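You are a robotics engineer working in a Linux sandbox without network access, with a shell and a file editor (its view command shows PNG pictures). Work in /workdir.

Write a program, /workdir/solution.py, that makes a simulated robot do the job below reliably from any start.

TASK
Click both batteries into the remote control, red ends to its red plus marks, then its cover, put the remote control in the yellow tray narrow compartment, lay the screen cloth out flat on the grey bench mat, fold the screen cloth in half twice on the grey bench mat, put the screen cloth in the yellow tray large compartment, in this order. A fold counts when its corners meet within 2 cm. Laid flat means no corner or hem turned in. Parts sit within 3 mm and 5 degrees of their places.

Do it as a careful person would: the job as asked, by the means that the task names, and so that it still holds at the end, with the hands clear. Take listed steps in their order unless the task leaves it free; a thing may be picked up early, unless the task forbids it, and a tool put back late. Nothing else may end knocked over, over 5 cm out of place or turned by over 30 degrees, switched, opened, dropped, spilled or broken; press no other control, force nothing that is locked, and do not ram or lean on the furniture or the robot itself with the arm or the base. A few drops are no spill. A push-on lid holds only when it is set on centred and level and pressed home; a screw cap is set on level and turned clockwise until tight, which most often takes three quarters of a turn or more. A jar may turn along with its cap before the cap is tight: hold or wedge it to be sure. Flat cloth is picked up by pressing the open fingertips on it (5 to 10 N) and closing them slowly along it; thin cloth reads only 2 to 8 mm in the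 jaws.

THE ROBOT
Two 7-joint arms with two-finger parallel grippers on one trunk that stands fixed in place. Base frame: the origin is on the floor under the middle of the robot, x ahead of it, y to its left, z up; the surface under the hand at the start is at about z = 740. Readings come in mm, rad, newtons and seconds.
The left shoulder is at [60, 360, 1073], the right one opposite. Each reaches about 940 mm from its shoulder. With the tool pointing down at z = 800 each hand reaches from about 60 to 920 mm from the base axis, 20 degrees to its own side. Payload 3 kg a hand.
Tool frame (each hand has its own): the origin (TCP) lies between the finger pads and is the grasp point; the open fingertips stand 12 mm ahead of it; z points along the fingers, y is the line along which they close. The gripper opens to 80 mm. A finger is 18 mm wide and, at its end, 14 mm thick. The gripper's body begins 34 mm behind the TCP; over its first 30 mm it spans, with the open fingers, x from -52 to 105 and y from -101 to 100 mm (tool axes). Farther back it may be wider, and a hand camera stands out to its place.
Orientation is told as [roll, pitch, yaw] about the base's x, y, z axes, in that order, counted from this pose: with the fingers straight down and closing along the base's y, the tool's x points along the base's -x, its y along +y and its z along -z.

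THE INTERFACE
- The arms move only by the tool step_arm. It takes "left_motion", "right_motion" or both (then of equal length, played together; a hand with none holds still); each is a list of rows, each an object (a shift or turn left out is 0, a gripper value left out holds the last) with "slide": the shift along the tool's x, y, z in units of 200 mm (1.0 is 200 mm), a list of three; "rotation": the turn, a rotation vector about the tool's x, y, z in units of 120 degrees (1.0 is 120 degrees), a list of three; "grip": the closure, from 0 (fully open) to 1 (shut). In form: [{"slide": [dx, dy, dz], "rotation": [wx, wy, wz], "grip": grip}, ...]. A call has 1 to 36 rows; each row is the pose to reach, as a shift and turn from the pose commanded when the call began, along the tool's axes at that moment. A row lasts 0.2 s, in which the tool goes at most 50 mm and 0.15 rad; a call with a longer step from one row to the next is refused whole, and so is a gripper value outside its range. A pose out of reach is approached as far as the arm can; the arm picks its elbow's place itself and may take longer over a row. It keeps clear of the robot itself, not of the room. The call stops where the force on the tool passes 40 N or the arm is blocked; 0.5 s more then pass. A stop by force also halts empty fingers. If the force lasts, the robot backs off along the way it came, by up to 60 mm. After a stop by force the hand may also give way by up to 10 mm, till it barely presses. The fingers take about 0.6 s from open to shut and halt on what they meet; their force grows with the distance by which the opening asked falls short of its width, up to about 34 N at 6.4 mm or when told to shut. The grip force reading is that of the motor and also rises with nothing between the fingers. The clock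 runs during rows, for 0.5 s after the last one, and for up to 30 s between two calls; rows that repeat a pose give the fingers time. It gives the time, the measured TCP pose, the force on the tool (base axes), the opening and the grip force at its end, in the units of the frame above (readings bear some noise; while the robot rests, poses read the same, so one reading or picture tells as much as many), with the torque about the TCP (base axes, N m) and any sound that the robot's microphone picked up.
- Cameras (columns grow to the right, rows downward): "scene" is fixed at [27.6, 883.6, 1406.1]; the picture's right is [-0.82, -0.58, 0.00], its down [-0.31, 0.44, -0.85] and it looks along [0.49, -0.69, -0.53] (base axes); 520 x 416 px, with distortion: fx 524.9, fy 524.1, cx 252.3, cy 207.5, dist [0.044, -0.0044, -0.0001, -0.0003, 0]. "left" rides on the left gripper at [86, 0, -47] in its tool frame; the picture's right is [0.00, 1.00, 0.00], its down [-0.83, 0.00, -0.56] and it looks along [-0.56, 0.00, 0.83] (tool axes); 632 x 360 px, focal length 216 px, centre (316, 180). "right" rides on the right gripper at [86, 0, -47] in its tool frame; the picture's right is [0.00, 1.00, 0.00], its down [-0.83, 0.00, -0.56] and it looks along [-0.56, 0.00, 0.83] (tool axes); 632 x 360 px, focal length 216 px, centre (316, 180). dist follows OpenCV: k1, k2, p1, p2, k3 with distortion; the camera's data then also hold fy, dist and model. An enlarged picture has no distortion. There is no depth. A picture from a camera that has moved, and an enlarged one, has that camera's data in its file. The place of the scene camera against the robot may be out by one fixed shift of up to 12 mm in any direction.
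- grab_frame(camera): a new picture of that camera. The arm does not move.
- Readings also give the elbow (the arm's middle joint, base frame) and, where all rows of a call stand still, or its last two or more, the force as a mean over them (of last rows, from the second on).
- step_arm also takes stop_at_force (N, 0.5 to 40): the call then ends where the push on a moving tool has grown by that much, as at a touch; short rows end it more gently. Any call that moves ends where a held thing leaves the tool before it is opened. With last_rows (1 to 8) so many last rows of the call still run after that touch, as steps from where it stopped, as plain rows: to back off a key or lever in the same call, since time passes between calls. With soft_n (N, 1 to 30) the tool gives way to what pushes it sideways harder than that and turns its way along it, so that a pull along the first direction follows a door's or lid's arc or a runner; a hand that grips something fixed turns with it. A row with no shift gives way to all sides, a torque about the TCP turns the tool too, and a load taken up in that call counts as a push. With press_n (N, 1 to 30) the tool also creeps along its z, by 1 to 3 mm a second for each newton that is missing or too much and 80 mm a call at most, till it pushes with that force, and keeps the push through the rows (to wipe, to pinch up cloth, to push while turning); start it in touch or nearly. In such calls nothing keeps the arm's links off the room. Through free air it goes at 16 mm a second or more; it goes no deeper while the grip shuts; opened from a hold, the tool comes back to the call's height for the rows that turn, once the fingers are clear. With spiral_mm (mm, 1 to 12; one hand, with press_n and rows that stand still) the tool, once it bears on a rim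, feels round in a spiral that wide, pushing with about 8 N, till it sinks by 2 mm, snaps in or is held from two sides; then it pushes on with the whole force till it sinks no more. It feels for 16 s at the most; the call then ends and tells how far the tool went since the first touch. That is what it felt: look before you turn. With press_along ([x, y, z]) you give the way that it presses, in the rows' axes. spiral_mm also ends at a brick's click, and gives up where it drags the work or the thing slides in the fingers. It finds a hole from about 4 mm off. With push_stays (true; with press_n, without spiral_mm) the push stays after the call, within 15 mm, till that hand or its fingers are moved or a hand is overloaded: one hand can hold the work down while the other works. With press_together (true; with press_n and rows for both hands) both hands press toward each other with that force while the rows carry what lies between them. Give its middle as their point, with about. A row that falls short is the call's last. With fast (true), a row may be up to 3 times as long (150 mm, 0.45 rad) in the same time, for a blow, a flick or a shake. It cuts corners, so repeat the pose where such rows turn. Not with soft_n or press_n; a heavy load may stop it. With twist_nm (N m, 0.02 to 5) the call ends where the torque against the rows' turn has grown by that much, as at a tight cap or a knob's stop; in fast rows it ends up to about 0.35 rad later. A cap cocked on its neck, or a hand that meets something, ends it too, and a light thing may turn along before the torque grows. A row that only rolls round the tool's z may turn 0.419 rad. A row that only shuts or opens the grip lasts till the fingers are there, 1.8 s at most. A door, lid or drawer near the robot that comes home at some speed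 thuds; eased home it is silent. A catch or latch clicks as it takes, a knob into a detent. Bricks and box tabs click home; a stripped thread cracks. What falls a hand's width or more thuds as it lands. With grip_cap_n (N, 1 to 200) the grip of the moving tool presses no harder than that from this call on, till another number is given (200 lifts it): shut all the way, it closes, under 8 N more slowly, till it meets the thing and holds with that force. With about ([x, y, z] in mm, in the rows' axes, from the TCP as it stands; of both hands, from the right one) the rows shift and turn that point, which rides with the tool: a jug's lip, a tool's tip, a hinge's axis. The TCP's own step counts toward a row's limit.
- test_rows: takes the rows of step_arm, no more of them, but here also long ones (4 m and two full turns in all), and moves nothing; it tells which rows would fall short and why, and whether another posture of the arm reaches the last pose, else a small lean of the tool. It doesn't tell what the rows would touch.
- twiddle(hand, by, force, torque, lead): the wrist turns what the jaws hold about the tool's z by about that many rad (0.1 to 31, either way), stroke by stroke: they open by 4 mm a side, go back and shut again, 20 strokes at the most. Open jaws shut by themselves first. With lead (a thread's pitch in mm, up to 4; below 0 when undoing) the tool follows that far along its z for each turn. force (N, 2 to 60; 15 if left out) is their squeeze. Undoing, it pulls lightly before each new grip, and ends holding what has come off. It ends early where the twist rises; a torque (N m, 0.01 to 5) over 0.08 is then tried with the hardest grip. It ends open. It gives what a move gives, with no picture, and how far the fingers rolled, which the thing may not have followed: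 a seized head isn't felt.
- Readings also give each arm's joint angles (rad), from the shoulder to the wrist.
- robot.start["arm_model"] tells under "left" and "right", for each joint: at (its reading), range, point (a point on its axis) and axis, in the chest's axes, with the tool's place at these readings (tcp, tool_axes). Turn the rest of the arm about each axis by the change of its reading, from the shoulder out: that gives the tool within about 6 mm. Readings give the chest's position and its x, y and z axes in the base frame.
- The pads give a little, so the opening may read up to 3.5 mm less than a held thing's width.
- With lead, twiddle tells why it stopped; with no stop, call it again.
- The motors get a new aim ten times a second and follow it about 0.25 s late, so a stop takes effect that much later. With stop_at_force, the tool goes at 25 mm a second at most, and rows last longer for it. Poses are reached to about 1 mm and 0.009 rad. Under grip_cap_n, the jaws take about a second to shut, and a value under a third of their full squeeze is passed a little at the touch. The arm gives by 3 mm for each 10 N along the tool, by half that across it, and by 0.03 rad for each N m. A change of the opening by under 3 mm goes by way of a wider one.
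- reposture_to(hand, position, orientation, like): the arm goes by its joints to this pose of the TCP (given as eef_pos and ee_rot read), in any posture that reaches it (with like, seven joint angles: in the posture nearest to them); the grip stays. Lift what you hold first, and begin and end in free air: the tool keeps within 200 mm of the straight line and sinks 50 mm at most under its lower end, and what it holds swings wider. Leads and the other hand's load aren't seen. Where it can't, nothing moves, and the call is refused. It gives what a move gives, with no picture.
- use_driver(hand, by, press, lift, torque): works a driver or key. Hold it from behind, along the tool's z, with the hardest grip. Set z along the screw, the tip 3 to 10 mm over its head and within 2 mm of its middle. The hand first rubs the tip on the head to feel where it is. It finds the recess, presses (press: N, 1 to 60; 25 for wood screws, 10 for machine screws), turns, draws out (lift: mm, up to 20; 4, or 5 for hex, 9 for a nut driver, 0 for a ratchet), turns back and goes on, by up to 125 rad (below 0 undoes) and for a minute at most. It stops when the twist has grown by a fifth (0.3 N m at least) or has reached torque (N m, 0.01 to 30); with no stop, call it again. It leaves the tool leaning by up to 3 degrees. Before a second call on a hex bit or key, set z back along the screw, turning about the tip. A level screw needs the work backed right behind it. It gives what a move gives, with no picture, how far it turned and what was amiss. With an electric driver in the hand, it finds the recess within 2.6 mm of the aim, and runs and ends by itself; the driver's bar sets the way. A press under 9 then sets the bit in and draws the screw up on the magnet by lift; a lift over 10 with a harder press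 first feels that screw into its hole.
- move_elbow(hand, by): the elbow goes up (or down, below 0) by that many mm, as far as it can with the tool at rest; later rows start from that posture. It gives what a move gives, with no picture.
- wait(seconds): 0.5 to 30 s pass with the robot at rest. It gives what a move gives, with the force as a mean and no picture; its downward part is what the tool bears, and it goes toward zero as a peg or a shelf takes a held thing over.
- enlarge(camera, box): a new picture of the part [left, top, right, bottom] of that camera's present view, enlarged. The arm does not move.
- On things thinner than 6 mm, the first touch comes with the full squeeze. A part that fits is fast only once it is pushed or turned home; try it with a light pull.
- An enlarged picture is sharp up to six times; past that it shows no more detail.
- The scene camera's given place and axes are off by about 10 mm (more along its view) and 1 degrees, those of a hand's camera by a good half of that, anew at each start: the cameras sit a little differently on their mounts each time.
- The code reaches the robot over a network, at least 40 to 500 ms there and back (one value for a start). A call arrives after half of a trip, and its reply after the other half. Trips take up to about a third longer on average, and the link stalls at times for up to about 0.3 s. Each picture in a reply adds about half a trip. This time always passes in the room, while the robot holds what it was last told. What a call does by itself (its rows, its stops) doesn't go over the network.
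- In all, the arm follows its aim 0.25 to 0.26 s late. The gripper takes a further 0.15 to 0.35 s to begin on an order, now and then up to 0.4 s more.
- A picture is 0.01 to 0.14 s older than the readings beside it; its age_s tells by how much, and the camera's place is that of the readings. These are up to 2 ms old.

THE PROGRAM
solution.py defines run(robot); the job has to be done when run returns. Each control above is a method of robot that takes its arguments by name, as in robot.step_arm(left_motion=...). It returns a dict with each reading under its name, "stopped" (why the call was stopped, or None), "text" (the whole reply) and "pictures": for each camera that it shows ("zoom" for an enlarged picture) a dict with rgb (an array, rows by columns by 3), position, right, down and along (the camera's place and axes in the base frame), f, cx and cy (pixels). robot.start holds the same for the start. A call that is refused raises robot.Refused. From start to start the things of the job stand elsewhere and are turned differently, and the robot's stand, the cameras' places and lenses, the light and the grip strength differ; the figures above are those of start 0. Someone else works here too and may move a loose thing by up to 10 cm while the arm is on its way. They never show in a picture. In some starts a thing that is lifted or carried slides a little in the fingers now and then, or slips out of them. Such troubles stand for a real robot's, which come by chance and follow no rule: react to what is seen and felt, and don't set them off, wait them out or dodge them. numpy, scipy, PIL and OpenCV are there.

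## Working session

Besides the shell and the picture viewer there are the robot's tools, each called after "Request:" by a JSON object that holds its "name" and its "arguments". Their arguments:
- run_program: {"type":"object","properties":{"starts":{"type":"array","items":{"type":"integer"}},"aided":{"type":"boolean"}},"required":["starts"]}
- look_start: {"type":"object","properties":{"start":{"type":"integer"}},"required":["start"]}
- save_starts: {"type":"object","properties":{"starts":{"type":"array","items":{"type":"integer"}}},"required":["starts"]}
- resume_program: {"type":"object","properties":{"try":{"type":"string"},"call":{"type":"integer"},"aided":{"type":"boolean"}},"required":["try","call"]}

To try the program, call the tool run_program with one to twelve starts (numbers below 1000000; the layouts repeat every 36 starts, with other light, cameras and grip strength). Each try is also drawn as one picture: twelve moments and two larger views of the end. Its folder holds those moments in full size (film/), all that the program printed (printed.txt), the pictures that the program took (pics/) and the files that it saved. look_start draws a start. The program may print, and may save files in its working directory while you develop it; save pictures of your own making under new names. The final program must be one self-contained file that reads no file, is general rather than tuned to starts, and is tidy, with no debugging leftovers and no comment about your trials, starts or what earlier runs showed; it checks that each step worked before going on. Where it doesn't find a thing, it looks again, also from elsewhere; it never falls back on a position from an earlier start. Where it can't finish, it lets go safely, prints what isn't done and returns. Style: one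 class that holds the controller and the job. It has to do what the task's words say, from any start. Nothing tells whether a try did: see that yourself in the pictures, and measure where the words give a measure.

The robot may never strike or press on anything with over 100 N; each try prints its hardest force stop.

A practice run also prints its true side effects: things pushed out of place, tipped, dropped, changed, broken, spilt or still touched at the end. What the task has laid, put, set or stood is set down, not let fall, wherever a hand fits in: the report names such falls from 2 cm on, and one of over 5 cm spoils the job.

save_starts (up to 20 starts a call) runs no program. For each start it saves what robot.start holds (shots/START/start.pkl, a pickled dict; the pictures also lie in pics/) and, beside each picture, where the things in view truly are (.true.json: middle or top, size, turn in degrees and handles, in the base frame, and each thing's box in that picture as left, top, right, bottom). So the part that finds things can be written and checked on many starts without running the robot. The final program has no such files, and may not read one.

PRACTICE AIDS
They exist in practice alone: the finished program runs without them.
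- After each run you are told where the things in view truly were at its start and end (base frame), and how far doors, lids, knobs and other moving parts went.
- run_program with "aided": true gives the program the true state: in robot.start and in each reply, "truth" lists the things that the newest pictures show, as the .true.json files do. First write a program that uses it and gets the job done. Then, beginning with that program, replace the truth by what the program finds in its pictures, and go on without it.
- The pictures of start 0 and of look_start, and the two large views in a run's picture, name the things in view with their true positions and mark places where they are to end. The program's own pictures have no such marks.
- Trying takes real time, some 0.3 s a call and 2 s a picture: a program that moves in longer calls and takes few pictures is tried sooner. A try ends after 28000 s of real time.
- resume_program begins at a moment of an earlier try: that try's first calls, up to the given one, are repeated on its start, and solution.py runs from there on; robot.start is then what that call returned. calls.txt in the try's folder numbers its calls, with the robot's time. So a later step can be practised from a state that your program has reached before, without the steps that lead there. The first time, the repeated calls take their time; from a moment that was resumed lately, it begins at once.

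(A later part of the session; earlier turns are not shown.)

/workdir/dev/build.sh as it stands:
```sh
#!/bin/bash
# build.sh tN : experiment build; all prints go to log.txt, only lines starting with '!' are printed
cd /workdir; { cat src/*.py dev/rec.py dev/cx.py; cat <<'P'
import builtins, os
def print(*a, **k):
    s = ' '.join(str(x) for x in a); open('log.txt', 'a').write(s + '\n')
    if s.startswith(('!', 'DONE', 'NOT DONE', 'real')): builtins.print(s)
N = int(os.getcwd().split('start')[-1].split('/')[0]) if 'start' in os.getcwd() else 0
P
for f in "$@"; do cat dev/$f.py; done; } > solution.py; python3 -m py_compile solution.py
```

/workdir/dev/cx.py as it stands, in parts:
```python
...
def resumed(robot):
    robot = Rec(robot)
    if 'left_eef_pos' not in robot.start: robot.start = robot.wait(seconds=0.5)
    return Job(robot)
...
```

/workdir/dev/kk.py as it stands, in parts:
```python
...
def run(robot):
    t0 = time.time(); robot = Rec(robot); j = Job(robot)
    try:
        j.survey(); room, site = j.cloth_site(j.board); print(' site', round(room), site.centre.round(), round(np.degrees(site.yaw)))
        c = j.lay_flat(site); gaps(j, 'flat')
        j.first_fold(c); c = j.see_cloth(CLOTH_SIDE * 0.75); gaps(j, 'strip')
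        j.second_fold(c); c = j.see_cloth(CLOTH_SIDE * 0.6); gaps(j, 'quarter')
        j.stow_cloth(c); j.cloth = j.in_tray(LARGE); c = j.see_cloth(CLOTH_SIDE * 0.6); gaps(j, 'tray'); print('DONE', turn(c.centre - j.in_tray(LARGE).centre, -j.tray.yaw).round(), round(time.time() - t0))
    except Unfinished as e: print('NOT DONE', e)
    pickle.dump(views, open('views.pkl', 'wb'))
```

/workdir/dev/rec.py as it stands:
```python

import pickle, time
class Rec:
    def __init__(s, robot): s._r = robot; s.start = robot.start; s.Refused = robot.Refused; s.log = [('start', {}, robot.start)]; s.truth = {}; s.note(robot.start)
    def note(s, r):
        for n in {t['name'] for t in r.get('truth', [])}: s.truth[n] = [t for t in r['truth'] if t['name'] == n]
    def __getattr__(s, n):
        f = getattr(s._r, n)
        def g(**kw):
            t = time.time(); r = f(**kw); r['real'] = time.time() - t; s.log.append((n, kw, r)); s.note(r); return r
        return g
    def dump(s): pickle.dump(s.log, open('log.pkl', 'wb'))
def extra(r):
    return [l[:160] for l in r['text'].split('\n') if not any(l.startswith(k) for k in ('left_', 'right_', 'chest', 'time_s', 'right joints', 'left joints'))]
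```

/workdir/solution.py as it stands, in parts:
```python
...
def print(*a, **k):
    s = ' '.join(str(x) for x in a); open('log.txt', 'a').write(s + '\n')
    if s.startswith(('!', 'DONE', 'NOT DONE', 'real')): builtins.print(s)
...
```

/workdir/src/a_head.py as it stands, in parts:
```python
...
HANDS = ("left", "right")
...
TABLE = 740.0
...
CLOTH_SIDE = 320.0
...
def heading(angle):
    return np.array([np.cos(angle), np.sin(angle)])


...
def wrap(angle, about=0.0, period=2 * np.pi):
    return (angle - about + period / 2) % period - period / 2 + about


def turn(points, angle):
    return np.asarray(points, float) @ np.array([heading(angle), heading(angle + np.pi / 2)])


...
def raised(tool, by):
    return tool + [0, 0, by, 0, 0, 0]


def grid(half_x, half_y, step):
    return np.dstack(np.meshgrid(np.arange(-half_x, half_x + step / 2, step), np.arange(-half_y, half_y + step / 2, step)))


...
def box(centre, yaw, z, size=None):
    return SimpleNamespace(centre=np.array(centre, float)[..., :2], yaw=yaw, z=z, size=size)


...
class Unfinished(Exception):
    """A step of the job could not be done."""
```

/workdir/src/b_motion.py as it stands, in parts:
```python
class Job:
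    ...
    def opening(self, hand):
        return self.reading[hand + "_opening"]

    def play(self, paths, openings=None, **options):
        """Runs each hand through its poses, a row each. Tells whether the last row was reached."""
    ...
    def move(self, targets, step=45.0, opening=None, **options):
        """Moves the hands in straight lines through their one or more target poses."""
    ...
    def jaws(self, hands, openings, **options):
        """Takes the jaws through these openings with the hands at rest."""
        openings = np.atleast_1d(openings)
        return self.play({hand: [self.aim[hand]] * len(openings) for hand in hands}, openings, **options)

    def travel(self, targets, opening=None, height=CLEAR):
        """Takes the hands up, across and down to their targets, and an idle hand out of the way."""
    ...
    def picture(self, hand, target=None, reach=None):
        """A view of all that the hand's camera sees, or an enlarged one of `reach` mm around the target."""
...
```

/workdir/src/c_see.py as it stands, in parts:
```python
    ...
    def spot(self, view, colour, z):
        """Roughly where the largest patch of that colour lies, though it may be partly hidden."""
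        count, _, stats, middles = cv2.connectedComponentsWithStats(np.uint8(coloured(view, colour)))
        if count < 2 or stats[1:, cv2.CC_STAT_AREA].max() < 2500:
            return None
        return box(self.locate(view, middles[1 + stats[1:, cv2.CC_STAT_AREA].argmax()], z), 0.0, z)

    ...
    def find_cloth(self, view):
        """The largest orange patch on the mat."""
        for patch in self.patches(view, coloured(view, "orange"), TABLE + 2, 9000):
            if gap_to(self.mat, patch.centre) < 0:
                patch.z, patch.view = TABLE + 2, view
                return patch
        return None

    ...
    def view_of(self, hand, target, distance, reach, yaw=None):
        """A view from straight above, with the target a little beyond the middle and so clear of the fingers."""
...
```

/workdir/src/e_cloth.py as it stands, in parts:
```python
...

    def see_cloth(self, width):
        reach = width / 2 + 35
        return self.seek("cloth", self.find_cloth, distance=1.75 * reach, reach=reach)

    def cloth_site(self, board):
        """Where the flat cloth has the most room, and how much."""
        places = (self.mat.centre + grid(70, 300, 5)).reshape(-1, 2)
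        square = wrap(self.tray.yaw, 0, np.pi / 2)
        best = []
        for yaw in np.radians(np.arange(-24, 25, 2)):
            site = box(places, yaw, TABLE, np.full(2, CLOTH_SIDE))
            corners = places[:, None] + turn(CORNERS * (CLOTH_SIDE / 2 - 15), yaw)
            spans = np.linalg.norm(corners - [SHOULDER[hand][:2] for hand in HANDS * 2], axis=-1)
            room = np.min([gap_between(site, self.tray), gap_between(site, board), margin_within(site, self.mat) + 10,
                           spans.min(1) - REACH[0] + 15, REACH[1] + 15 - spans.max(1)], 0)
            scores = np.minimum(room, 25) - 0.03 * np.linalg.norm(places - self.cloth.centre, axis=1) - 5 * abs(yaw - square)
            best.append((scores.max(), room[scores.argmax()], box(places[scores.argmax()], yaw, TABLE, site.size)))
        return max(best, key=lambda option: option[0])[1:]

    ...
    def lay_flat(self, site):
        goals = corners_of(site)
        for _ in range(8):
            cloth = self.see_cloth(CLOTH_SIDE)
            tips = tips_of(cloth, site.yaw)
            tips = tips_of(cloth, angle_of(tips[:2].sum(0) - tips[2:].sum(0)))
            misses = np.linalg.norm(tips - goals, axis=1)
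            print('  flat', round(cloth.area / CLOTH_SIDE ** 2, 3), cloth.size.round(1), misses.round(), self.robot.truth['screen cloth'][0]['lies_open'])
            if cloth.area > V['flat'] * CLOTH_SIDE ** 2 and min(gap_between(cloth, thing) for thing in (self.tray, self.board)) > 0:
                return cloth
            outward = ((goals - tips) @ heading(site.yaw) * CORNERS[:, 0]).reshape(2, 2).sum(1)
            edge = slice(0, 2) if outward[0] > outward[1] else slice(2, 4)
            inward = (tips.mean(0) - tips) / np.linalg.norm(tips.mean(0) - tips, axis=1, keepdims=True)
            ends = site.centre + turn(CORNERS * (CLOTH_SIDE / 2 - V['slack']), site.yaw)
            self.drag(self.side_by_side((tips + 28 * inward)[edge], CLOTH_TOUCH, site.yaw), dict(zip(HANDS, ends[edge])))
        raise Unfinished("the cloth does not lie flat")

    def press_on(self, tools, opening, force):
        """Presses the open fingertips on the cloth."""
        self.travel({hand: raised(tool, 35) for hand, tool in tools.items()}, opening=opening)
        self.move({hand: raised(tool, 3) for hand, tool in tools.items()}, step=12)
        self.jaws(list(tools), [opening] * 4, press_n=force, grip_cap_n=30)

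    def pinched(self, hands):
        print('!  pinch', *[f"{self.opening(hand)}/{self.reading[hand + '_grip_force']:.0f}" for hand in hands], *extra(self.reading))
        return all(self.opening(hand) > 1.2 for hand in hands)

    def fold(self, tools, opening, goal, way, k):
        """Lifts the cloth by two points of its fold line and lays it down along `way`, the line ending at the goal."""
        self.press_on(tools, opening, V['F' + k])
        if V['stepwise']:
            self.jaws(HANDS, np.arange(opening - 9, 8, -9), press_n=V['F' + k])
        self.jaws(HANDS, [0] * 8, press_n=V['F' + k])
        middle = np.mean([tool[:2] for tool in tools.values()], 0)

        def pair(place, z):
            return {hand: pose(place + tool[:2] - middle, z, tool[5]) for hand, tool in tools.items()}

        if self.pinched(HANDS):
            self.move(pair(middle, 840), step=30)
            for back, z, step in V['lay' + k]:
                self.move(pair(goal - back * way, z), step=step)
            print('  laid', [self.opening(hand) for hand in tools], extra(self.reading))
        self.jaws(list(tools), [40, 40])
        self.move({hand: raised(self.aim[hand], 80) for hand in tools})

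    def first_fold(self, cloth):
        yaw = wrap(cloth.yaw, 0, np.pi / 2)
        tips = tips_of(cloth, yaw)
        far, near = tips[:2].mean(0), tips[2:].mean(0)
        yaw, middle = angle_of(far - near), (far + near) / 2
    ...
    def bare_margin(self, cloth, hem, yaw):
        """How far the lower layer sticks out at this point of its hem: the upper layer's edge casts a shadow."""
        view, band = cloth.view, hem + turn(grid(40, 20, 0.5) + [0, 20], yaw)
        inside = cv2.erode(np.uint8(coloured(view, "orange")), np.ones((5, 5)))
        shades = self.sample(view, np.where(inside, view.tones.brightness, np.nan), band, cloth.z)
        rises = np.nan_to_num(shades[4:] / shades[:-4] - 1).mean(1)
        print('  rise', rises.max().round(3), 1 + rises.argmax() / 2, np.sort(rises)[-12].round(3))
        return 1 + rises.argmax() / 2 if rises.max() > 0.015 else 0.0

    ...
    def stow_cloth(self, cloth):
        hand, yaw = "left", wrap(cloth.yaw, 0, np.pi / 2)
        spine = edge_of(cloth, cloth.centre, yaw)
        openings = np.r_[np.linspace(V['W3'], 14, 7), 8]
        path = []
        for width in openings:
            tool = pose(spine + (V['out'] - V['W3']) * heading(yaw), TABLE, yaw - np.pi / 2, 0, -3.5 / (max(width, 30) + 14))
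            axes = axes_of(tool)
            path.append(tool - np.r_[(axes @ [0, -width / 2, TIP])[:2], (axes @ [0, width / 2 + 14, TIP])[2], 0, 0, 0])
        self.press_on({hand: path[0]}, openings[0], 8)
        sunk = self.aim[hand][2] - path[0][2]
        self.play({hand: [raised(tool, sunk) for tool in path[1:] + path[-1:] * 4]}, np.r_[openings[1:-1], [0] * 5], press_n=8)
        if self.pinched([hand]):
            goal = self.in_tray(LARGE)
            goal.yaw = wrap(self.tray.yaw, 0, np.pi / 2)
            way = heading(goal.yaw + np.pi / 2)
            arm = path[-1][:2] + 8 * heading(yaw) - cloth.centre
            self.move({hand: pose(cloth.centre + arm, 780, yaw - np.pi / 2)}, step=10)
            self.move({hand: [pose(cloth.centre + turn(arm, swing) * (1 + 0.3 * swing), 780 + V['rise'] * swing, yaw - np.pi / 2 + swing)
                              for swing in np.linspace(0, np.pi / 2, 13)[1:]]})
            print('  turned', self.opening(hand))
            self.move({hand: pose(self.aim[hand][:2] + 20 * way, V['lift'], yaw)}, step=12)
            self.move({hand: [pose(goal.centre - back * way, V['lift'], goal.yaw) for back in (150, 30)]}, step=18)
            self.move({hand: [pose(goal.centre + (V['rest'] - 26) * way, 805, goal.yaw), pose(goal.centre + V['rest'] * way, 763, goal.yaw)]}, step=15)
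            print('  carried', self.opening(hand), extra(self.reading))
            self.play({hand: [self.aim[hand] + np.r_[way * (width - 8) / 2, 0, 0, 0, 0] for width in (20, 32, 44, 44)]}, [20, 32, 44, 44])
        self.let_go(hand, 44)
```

View /workdir/v/a.png

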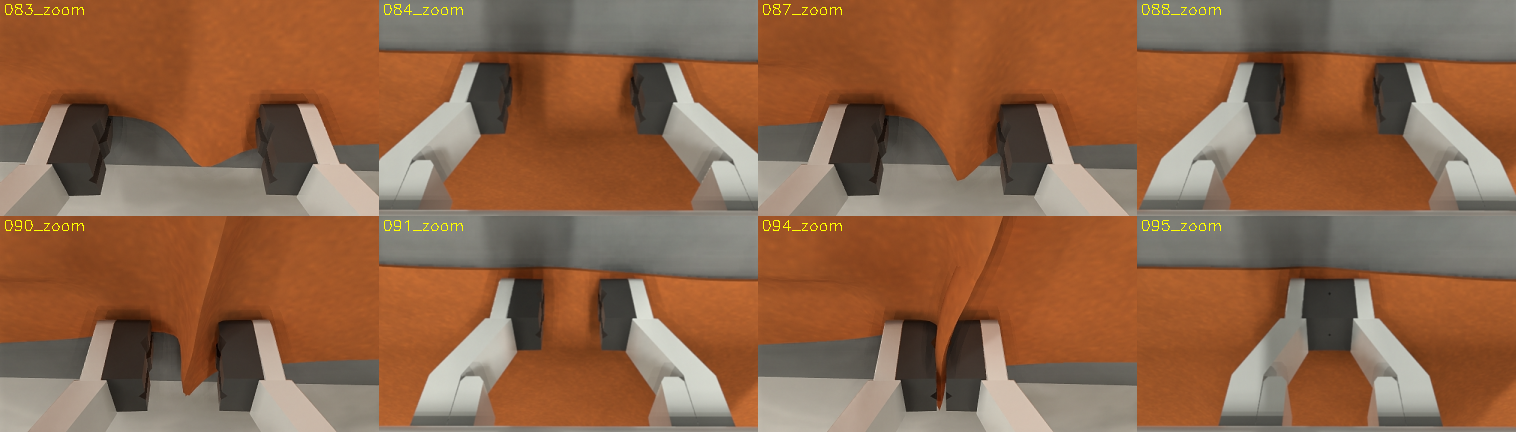

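```bash
cd /workdir
cat > dev/p3.py <<'E'
V = {}
def run(robot):
    j = resumed(robot); h = 'right'; t0 = j.aim[h].copy(); t0[2] = 754; t0[3:5] = 0; yaw = t0[5]
    j.move({k: raised(j.aim[k], 25) for k in HANDS})
    def K():
        j.robot.grab_frame(camera='left'); return turn(np.array(j.robot.truth['screen cloth'][0]['own_corners'])[:, :2], -yaw)
    K0 = K()
    for W, F in ((44, 11), (56, 7), (56, 11), (68, 7), (68, 11), (80, 7), (80, 11), (56, 16), (80, 16)):
        j.move({h: raised(t0, 15)}, opening=W); j.move({h: raised(t0, 2)}, step=12, opening=W); j.jaws([h], [W] * 4, press_n=F, grip_cap_n=30)
        j.jaws([h], [W - 10] * 2, press_n=F); K1 = K(); D = (K1 - K0)[:, 1]; K0 = K1
        print('!', W, F, 'moved', D[[0, 3]].round(1), 'edge', np.linalg.norm(K1[0] - K1[3]).round(1), 'Mx', j.reading[h + '_moment'][0], j.opening(h))
        if D[0] - D[3] > 4:
            j.jaws([h], [min(80, W + 6)] * 2, press_n=F); K0 = K(); print('!   spread', np.linalg.norm(K0[0] - K0[3]).round(1))
        j.move({h: raised(t0, 15)})
E
dev/build.sh p3
```

```text
(no output)
```

Request:
{"name": "resume_program", "arguments": {"try": "046_start359", "call": 63, "aided": true}}

```text
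start 359: the program ran to its end; ended at 179 s after 70 calls; force stops 0; side effects: none; picture: runs/048_start359/film.png
truly, at the start (base frame, mm): remote control middle [456.0, -308.0, 761.0], turned -165.0 degrees; battery middle [381.0, -260.0, 755.0], turned -165.0 degrees; battery middle [372.0, -225.0, 755.0], turned 15.0 degrees; battery cover middle [483.0, -216.0, 757.0], turned -171.0 degrees; yellow tray narrow compartment top [591.0, 453.0, 744.0], turned -87.0 degrees; screen cloth middle [539.0, 72.0, 753.0], its own corners [[446.0, -55.0, 741.0], [652.0, -11.0, 741.0], [627.0, 186.0, 744.0], [413.0, 145.0, 742.0]], 43% lying open; grey bench mat top [480.0, 111.0, 740.0], turned 0.0 degrees; yellow tray large compartment top [438.0, 446.0, 744.0], turned -87.0 degrees; red loom middle [570.0, -436.0, 743.0]; yellow loom middle [670.0, -436.0, 743.0]; remote board middle [445.0, -267.0, 745.0], turned 105.0 degrees; red plug middle [593.0, -518.0, 745.0], turned -95.0 degrees; red plug middle [547.0, -518.0, 745.0], turned -85.0 degrees; yellow plug middle [647.0, -518.0, 745.0], turned -76.0 degrees; yellow plug middle [693.0, -518.0, 745.0], turned -109.0 degrees; yellow tray middle [482.0, 448.0, 752.0], turned -87.0 degrees
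truly, at the end (base frame, mm): remote control middle [456.0, -308.0, 761.0], turned -165.0 degrees; battery middle [381.0, -260.0, 755.0], turned -165.0 degrees; battery middle [372.0, -225.0, 755.0], turned 15.0 degrees; battery cover middle [483.0, -216.0, 757.0], turned -171.0 degrees; yellow tray narrow compartment top [591.0, 453.0, 744.0], turned -87.0 degrees; screen cloth middle [528.0, 61.0, 742.0], its own corners [[368.0, -100.0, 741.0], [691.0, -89.0, 741.0], [679.0, 220.0, 742.0], [360.0, 198.0, 742.0]], 97% lying open; grey bench mat top [480.0, 111.0, 740.0], turned 0.0 degrees; yellow tray large compartment top [438.0, 446.0, 744.0], turned -87.0 degrees; remote board middle [445.0, -267.0, 745.0], turned 105.0 degrees; yellow tray middle [482.0, 448.0, 752.0], turned -87.0 degrees
! 44 11 moved [ 4.  -3.9] edge 306.2 Mx -0.04 33.4
!   spread 307.2
! 56 7 moved [2.1 0.1] edge 305.2 Mx -0.04 45.7
! 56 11 moved [ 5.1 -2.9] edge 297.2 Mx -0.07 45.9
!   spread 304.2
! 68 7 moved [ 2.1 -1.9] edge 300.1 Mx 0.12 56.9
!   spread 308.2
! 68 11 moved [5.2 0. ] edge 303.1 Mx 0.15 57.3
!   spread 309.1
! 80 7 moved [ 4.1 -0.9] edge 304.1 Mx 0.03 69.9
!   spread 309.2
! 80 11 moved [ 5.2 -1. ] edge 303.1 Mx -0.05 69.5
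!   spread 306.1
! 56 16 moved [2.1 0. ] edge 304.1 Mx 0.08 45.9
! 80 16 moved [ 7.1 -4.9] edge 292.1 Mx -0.1 70.8
!   spread 298.1
```

```bash
cd /workdir; ls runs/046_start431/pics/*zoom.png | tail -9 | xargs -n1 basename | tr '\n' ' '; python3 - <<'E'
import glob,cv2,numpy as np
f=sorted(glob.glob('runs/046_start431/pics/*zoom.png'))[-9:-1]
ims=[]
for x in f:
    i=cv2.resize(cv2.imread(x),(380,216)); cv2.putText(i,x[-12:-9],(3,14),0,0.5,(0,255,255),1); ims.append(i)
cv2.imwrite('v/a.png',np.vstack([np.hstack(ims[i:i+4]) for i in range(0,8,4)]))
E
```

```text
106_zoom.png 109_zoom.png 111_zoom.png 115_zoom.png 120_zoom.png 130_zoom.png 148_zoom.png 150_zoom.png 152_zoom.png 
```

View /workdir/v/a.png

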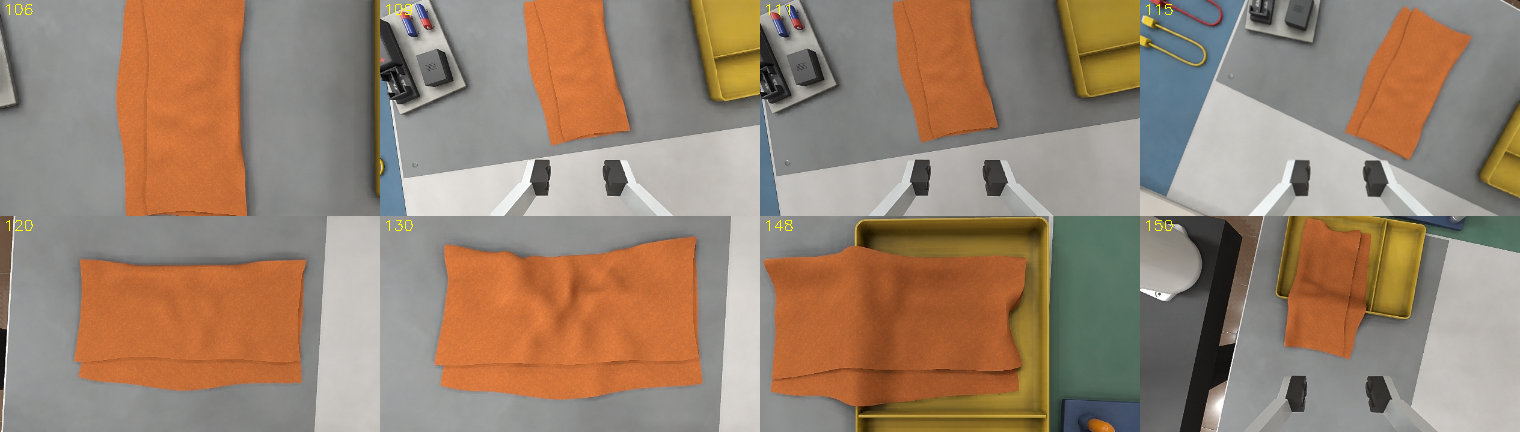

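```bash
cd /workdir
python3 - <<'E'
s=open('src/e_cloth.py').read()
a=s.index('    def see_cloth'); b=s.index('    def cloth_site')
s=s[:a]+'''    def see_cloth(self, reach=215):
        """Looks at the cloth from above, till all of it is near the middle of the view."""
        elsewhere = [self.mat.centre + [0, shift] for shift in (0, -220, 220)]
        for _ in range(8):
            guess = self.cloth
            view = self.view_of("left", np.r_[guess.centre, TABLE], 1.85 * reach, reach, wrap(guess.yaw, 0, np.pi / 2))
            whole = self.find_cloth(view)
            if whole and np.linalg.norm(whole.centre - guess.centre) < 60:
                self.cloth = whole
                return whole
            reach = max(reach, 215)
            rough = whole or self.spot(view, "orange", TABLE)
            if not rough and not elsewhere:
                break
            self.cloth = rough or box(elsewhere.pop(0), 0, TABLE)
        raise Unfinished("the cloth is not to be found")

'''+s[b:]
s=s.replace("cloth = self.see_cloth(CLOTH_SIDE)","cloth = self.see_cloth()")
s=s.replace("dict(zip(HANDS, ends[edge])))\n","dict(zip(HANDS, ends[edge])))\n            self.cloth = site\n")
a=s.index('    def press_on'); b=s.index('        middle = np.mean([tool[:2]')
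s=s[:a]+'''    def press_on(self, tools, opening, force):
        """Presses the open fingertips on the cloth."""
        self.move({hand: raised(tool, 25) for hand, tool in tools.items()})
        self.move({hand: [raised(tool, 25), raised(tool, 15), raised(tool, 3)] for hand, tool in tools.items()}, step=12, opening=opening)
        self.jaws(list(tools), [opening] * 4, press_n=force, grip_cap_n=30)

    def shut(self, hands, force):
        """Shuts the nearly closed jaws on the pleat between them, and gives the hands that have got none."""
        for attempt in range(3):
            if attempt:
                self.jaws(weak, [max(map(self.opening, weak)) + 7], press_n=force)
            self.jaws(weak if attempt else hands, [0] * 6, press_n=force)
            print('!  pinch', *[f"{self.opening(hand)}/{self.reading[hand + '_grip_force']:.0f}" for hand in hands], *extra(self.reading))
            weak = [hand for hand in hands if self.reading[hand + "_grip_force"] < 15 and self.opening(hand) > 1.2]
            if not weak:
                break
        return [hand for hand in hands if self.opening(hand) <= 1.2]

    def pinch(self, tools, opening, k):
        """Gathers a pleat in each hand; a hand that gets none tries again, wider and harder. Tells whether all hold."""
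        self.travel({hand: raised(tool, 35) for hand, tool in tools.items()}, opening=opening)
        for more in (0, 4, 8):
            width, force = opening + 2 * more, V['F' + k] + more
            self.press_on(tools, width, force)
            self.jaws(list(tools), np.arange(width - V['step'], 8, -V['step']), press_n=force)
            tools = {hand: tools[hand] for hand in self.shut(list(tools), force)}
            if not tools:
                return True
        return False

    def fold(self, tools, opening, goal, way, k):
        """Lifts the cloth by two points of its fold line and lays it down along `way`, the line ending at the goal."""
'''+s[b:]
s=s.replace("        if self.pinched(HANDS):","        if self.pinch(tools, opening, k):")
s=s.replace('''        self.press_on({hand: path[0]}, openings[0], 8)
''','''        self.travel({hand: raised(path[0], 35)}, opening=openings[0])
        self.press_on({hand: path[0]}, openings[0], V['F3'])
''')
s=s.replace('''        self.play({hand: [raised(tool, sunk) for tool in path[1:] + path[-1:] * 4]}, np.r_[openings[1:-1], [0] * 5], press_n=8)
        if self.pinched([hand]):''','''        self.play({hand: [raised(tool, sunk) for tool in path[1:-1]]}, openings[1:-1], press_n=V['F3'])
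        if not self.shut([hand], V['F3']):''')
s=s.replace("view, band = cloth.view, hem + turn(grid(40, 20, 0.5) + [0, 20], yaw)","""view = self.picture("left", np.r_[hem + 20 * heading(yaw + np.pi / 2), cloth.z], 70)
        band = hem + turn(grid(40, 30, 0.5) + [0, 30], yaw)""")
open('src/e_cloth.py','w').write(s)
s=open('/workdir/dev/kk.py').read()
s=s.replace("j.see_cloth(CLOTH_SIDE * 0.75)","j.see_cloth()").replace("j.see_cloth(CLOTH_SIDE * 0.6)","j.see_cloth(140)")
open('/workdir/dev/kk.py','w').write(s)
E
cat > dev/k1.py <<'E'
L0 = [(175, 930, 30), (175, 900, 30), (115, 865, 20), (0, 762, 20)]
V = dict(flat=0.93, slack=15, lay1=L0, lay2=L0, bias1=-5, inset=18, W1=50, F1=11, F2=10, F3=8, step=8, bias2=-4, spine=12, W2=56,
         W3=64, out=8, rest=42, lift=812, rise=0)
V.update([{}, dict(slack=11, rise=15), dict(W1=42, W2=46), dict(F1=14, F2=13, F3=11), dict(W1=60, W3=74, rest=32), dict(flat=0.95, lift=826)][N // 36 % 6])
E
dev/build.sh k1 kk; python3 -c "
L=[6,16,27,35,3,11,17,19,24,25,31,35]; print([l+36*(12+i%6) for i,l in enumerate(L)])"
```

```text
[438, 484, 531, 575, 579, 623, 449, 487, 528, 565, 607, 647]
```

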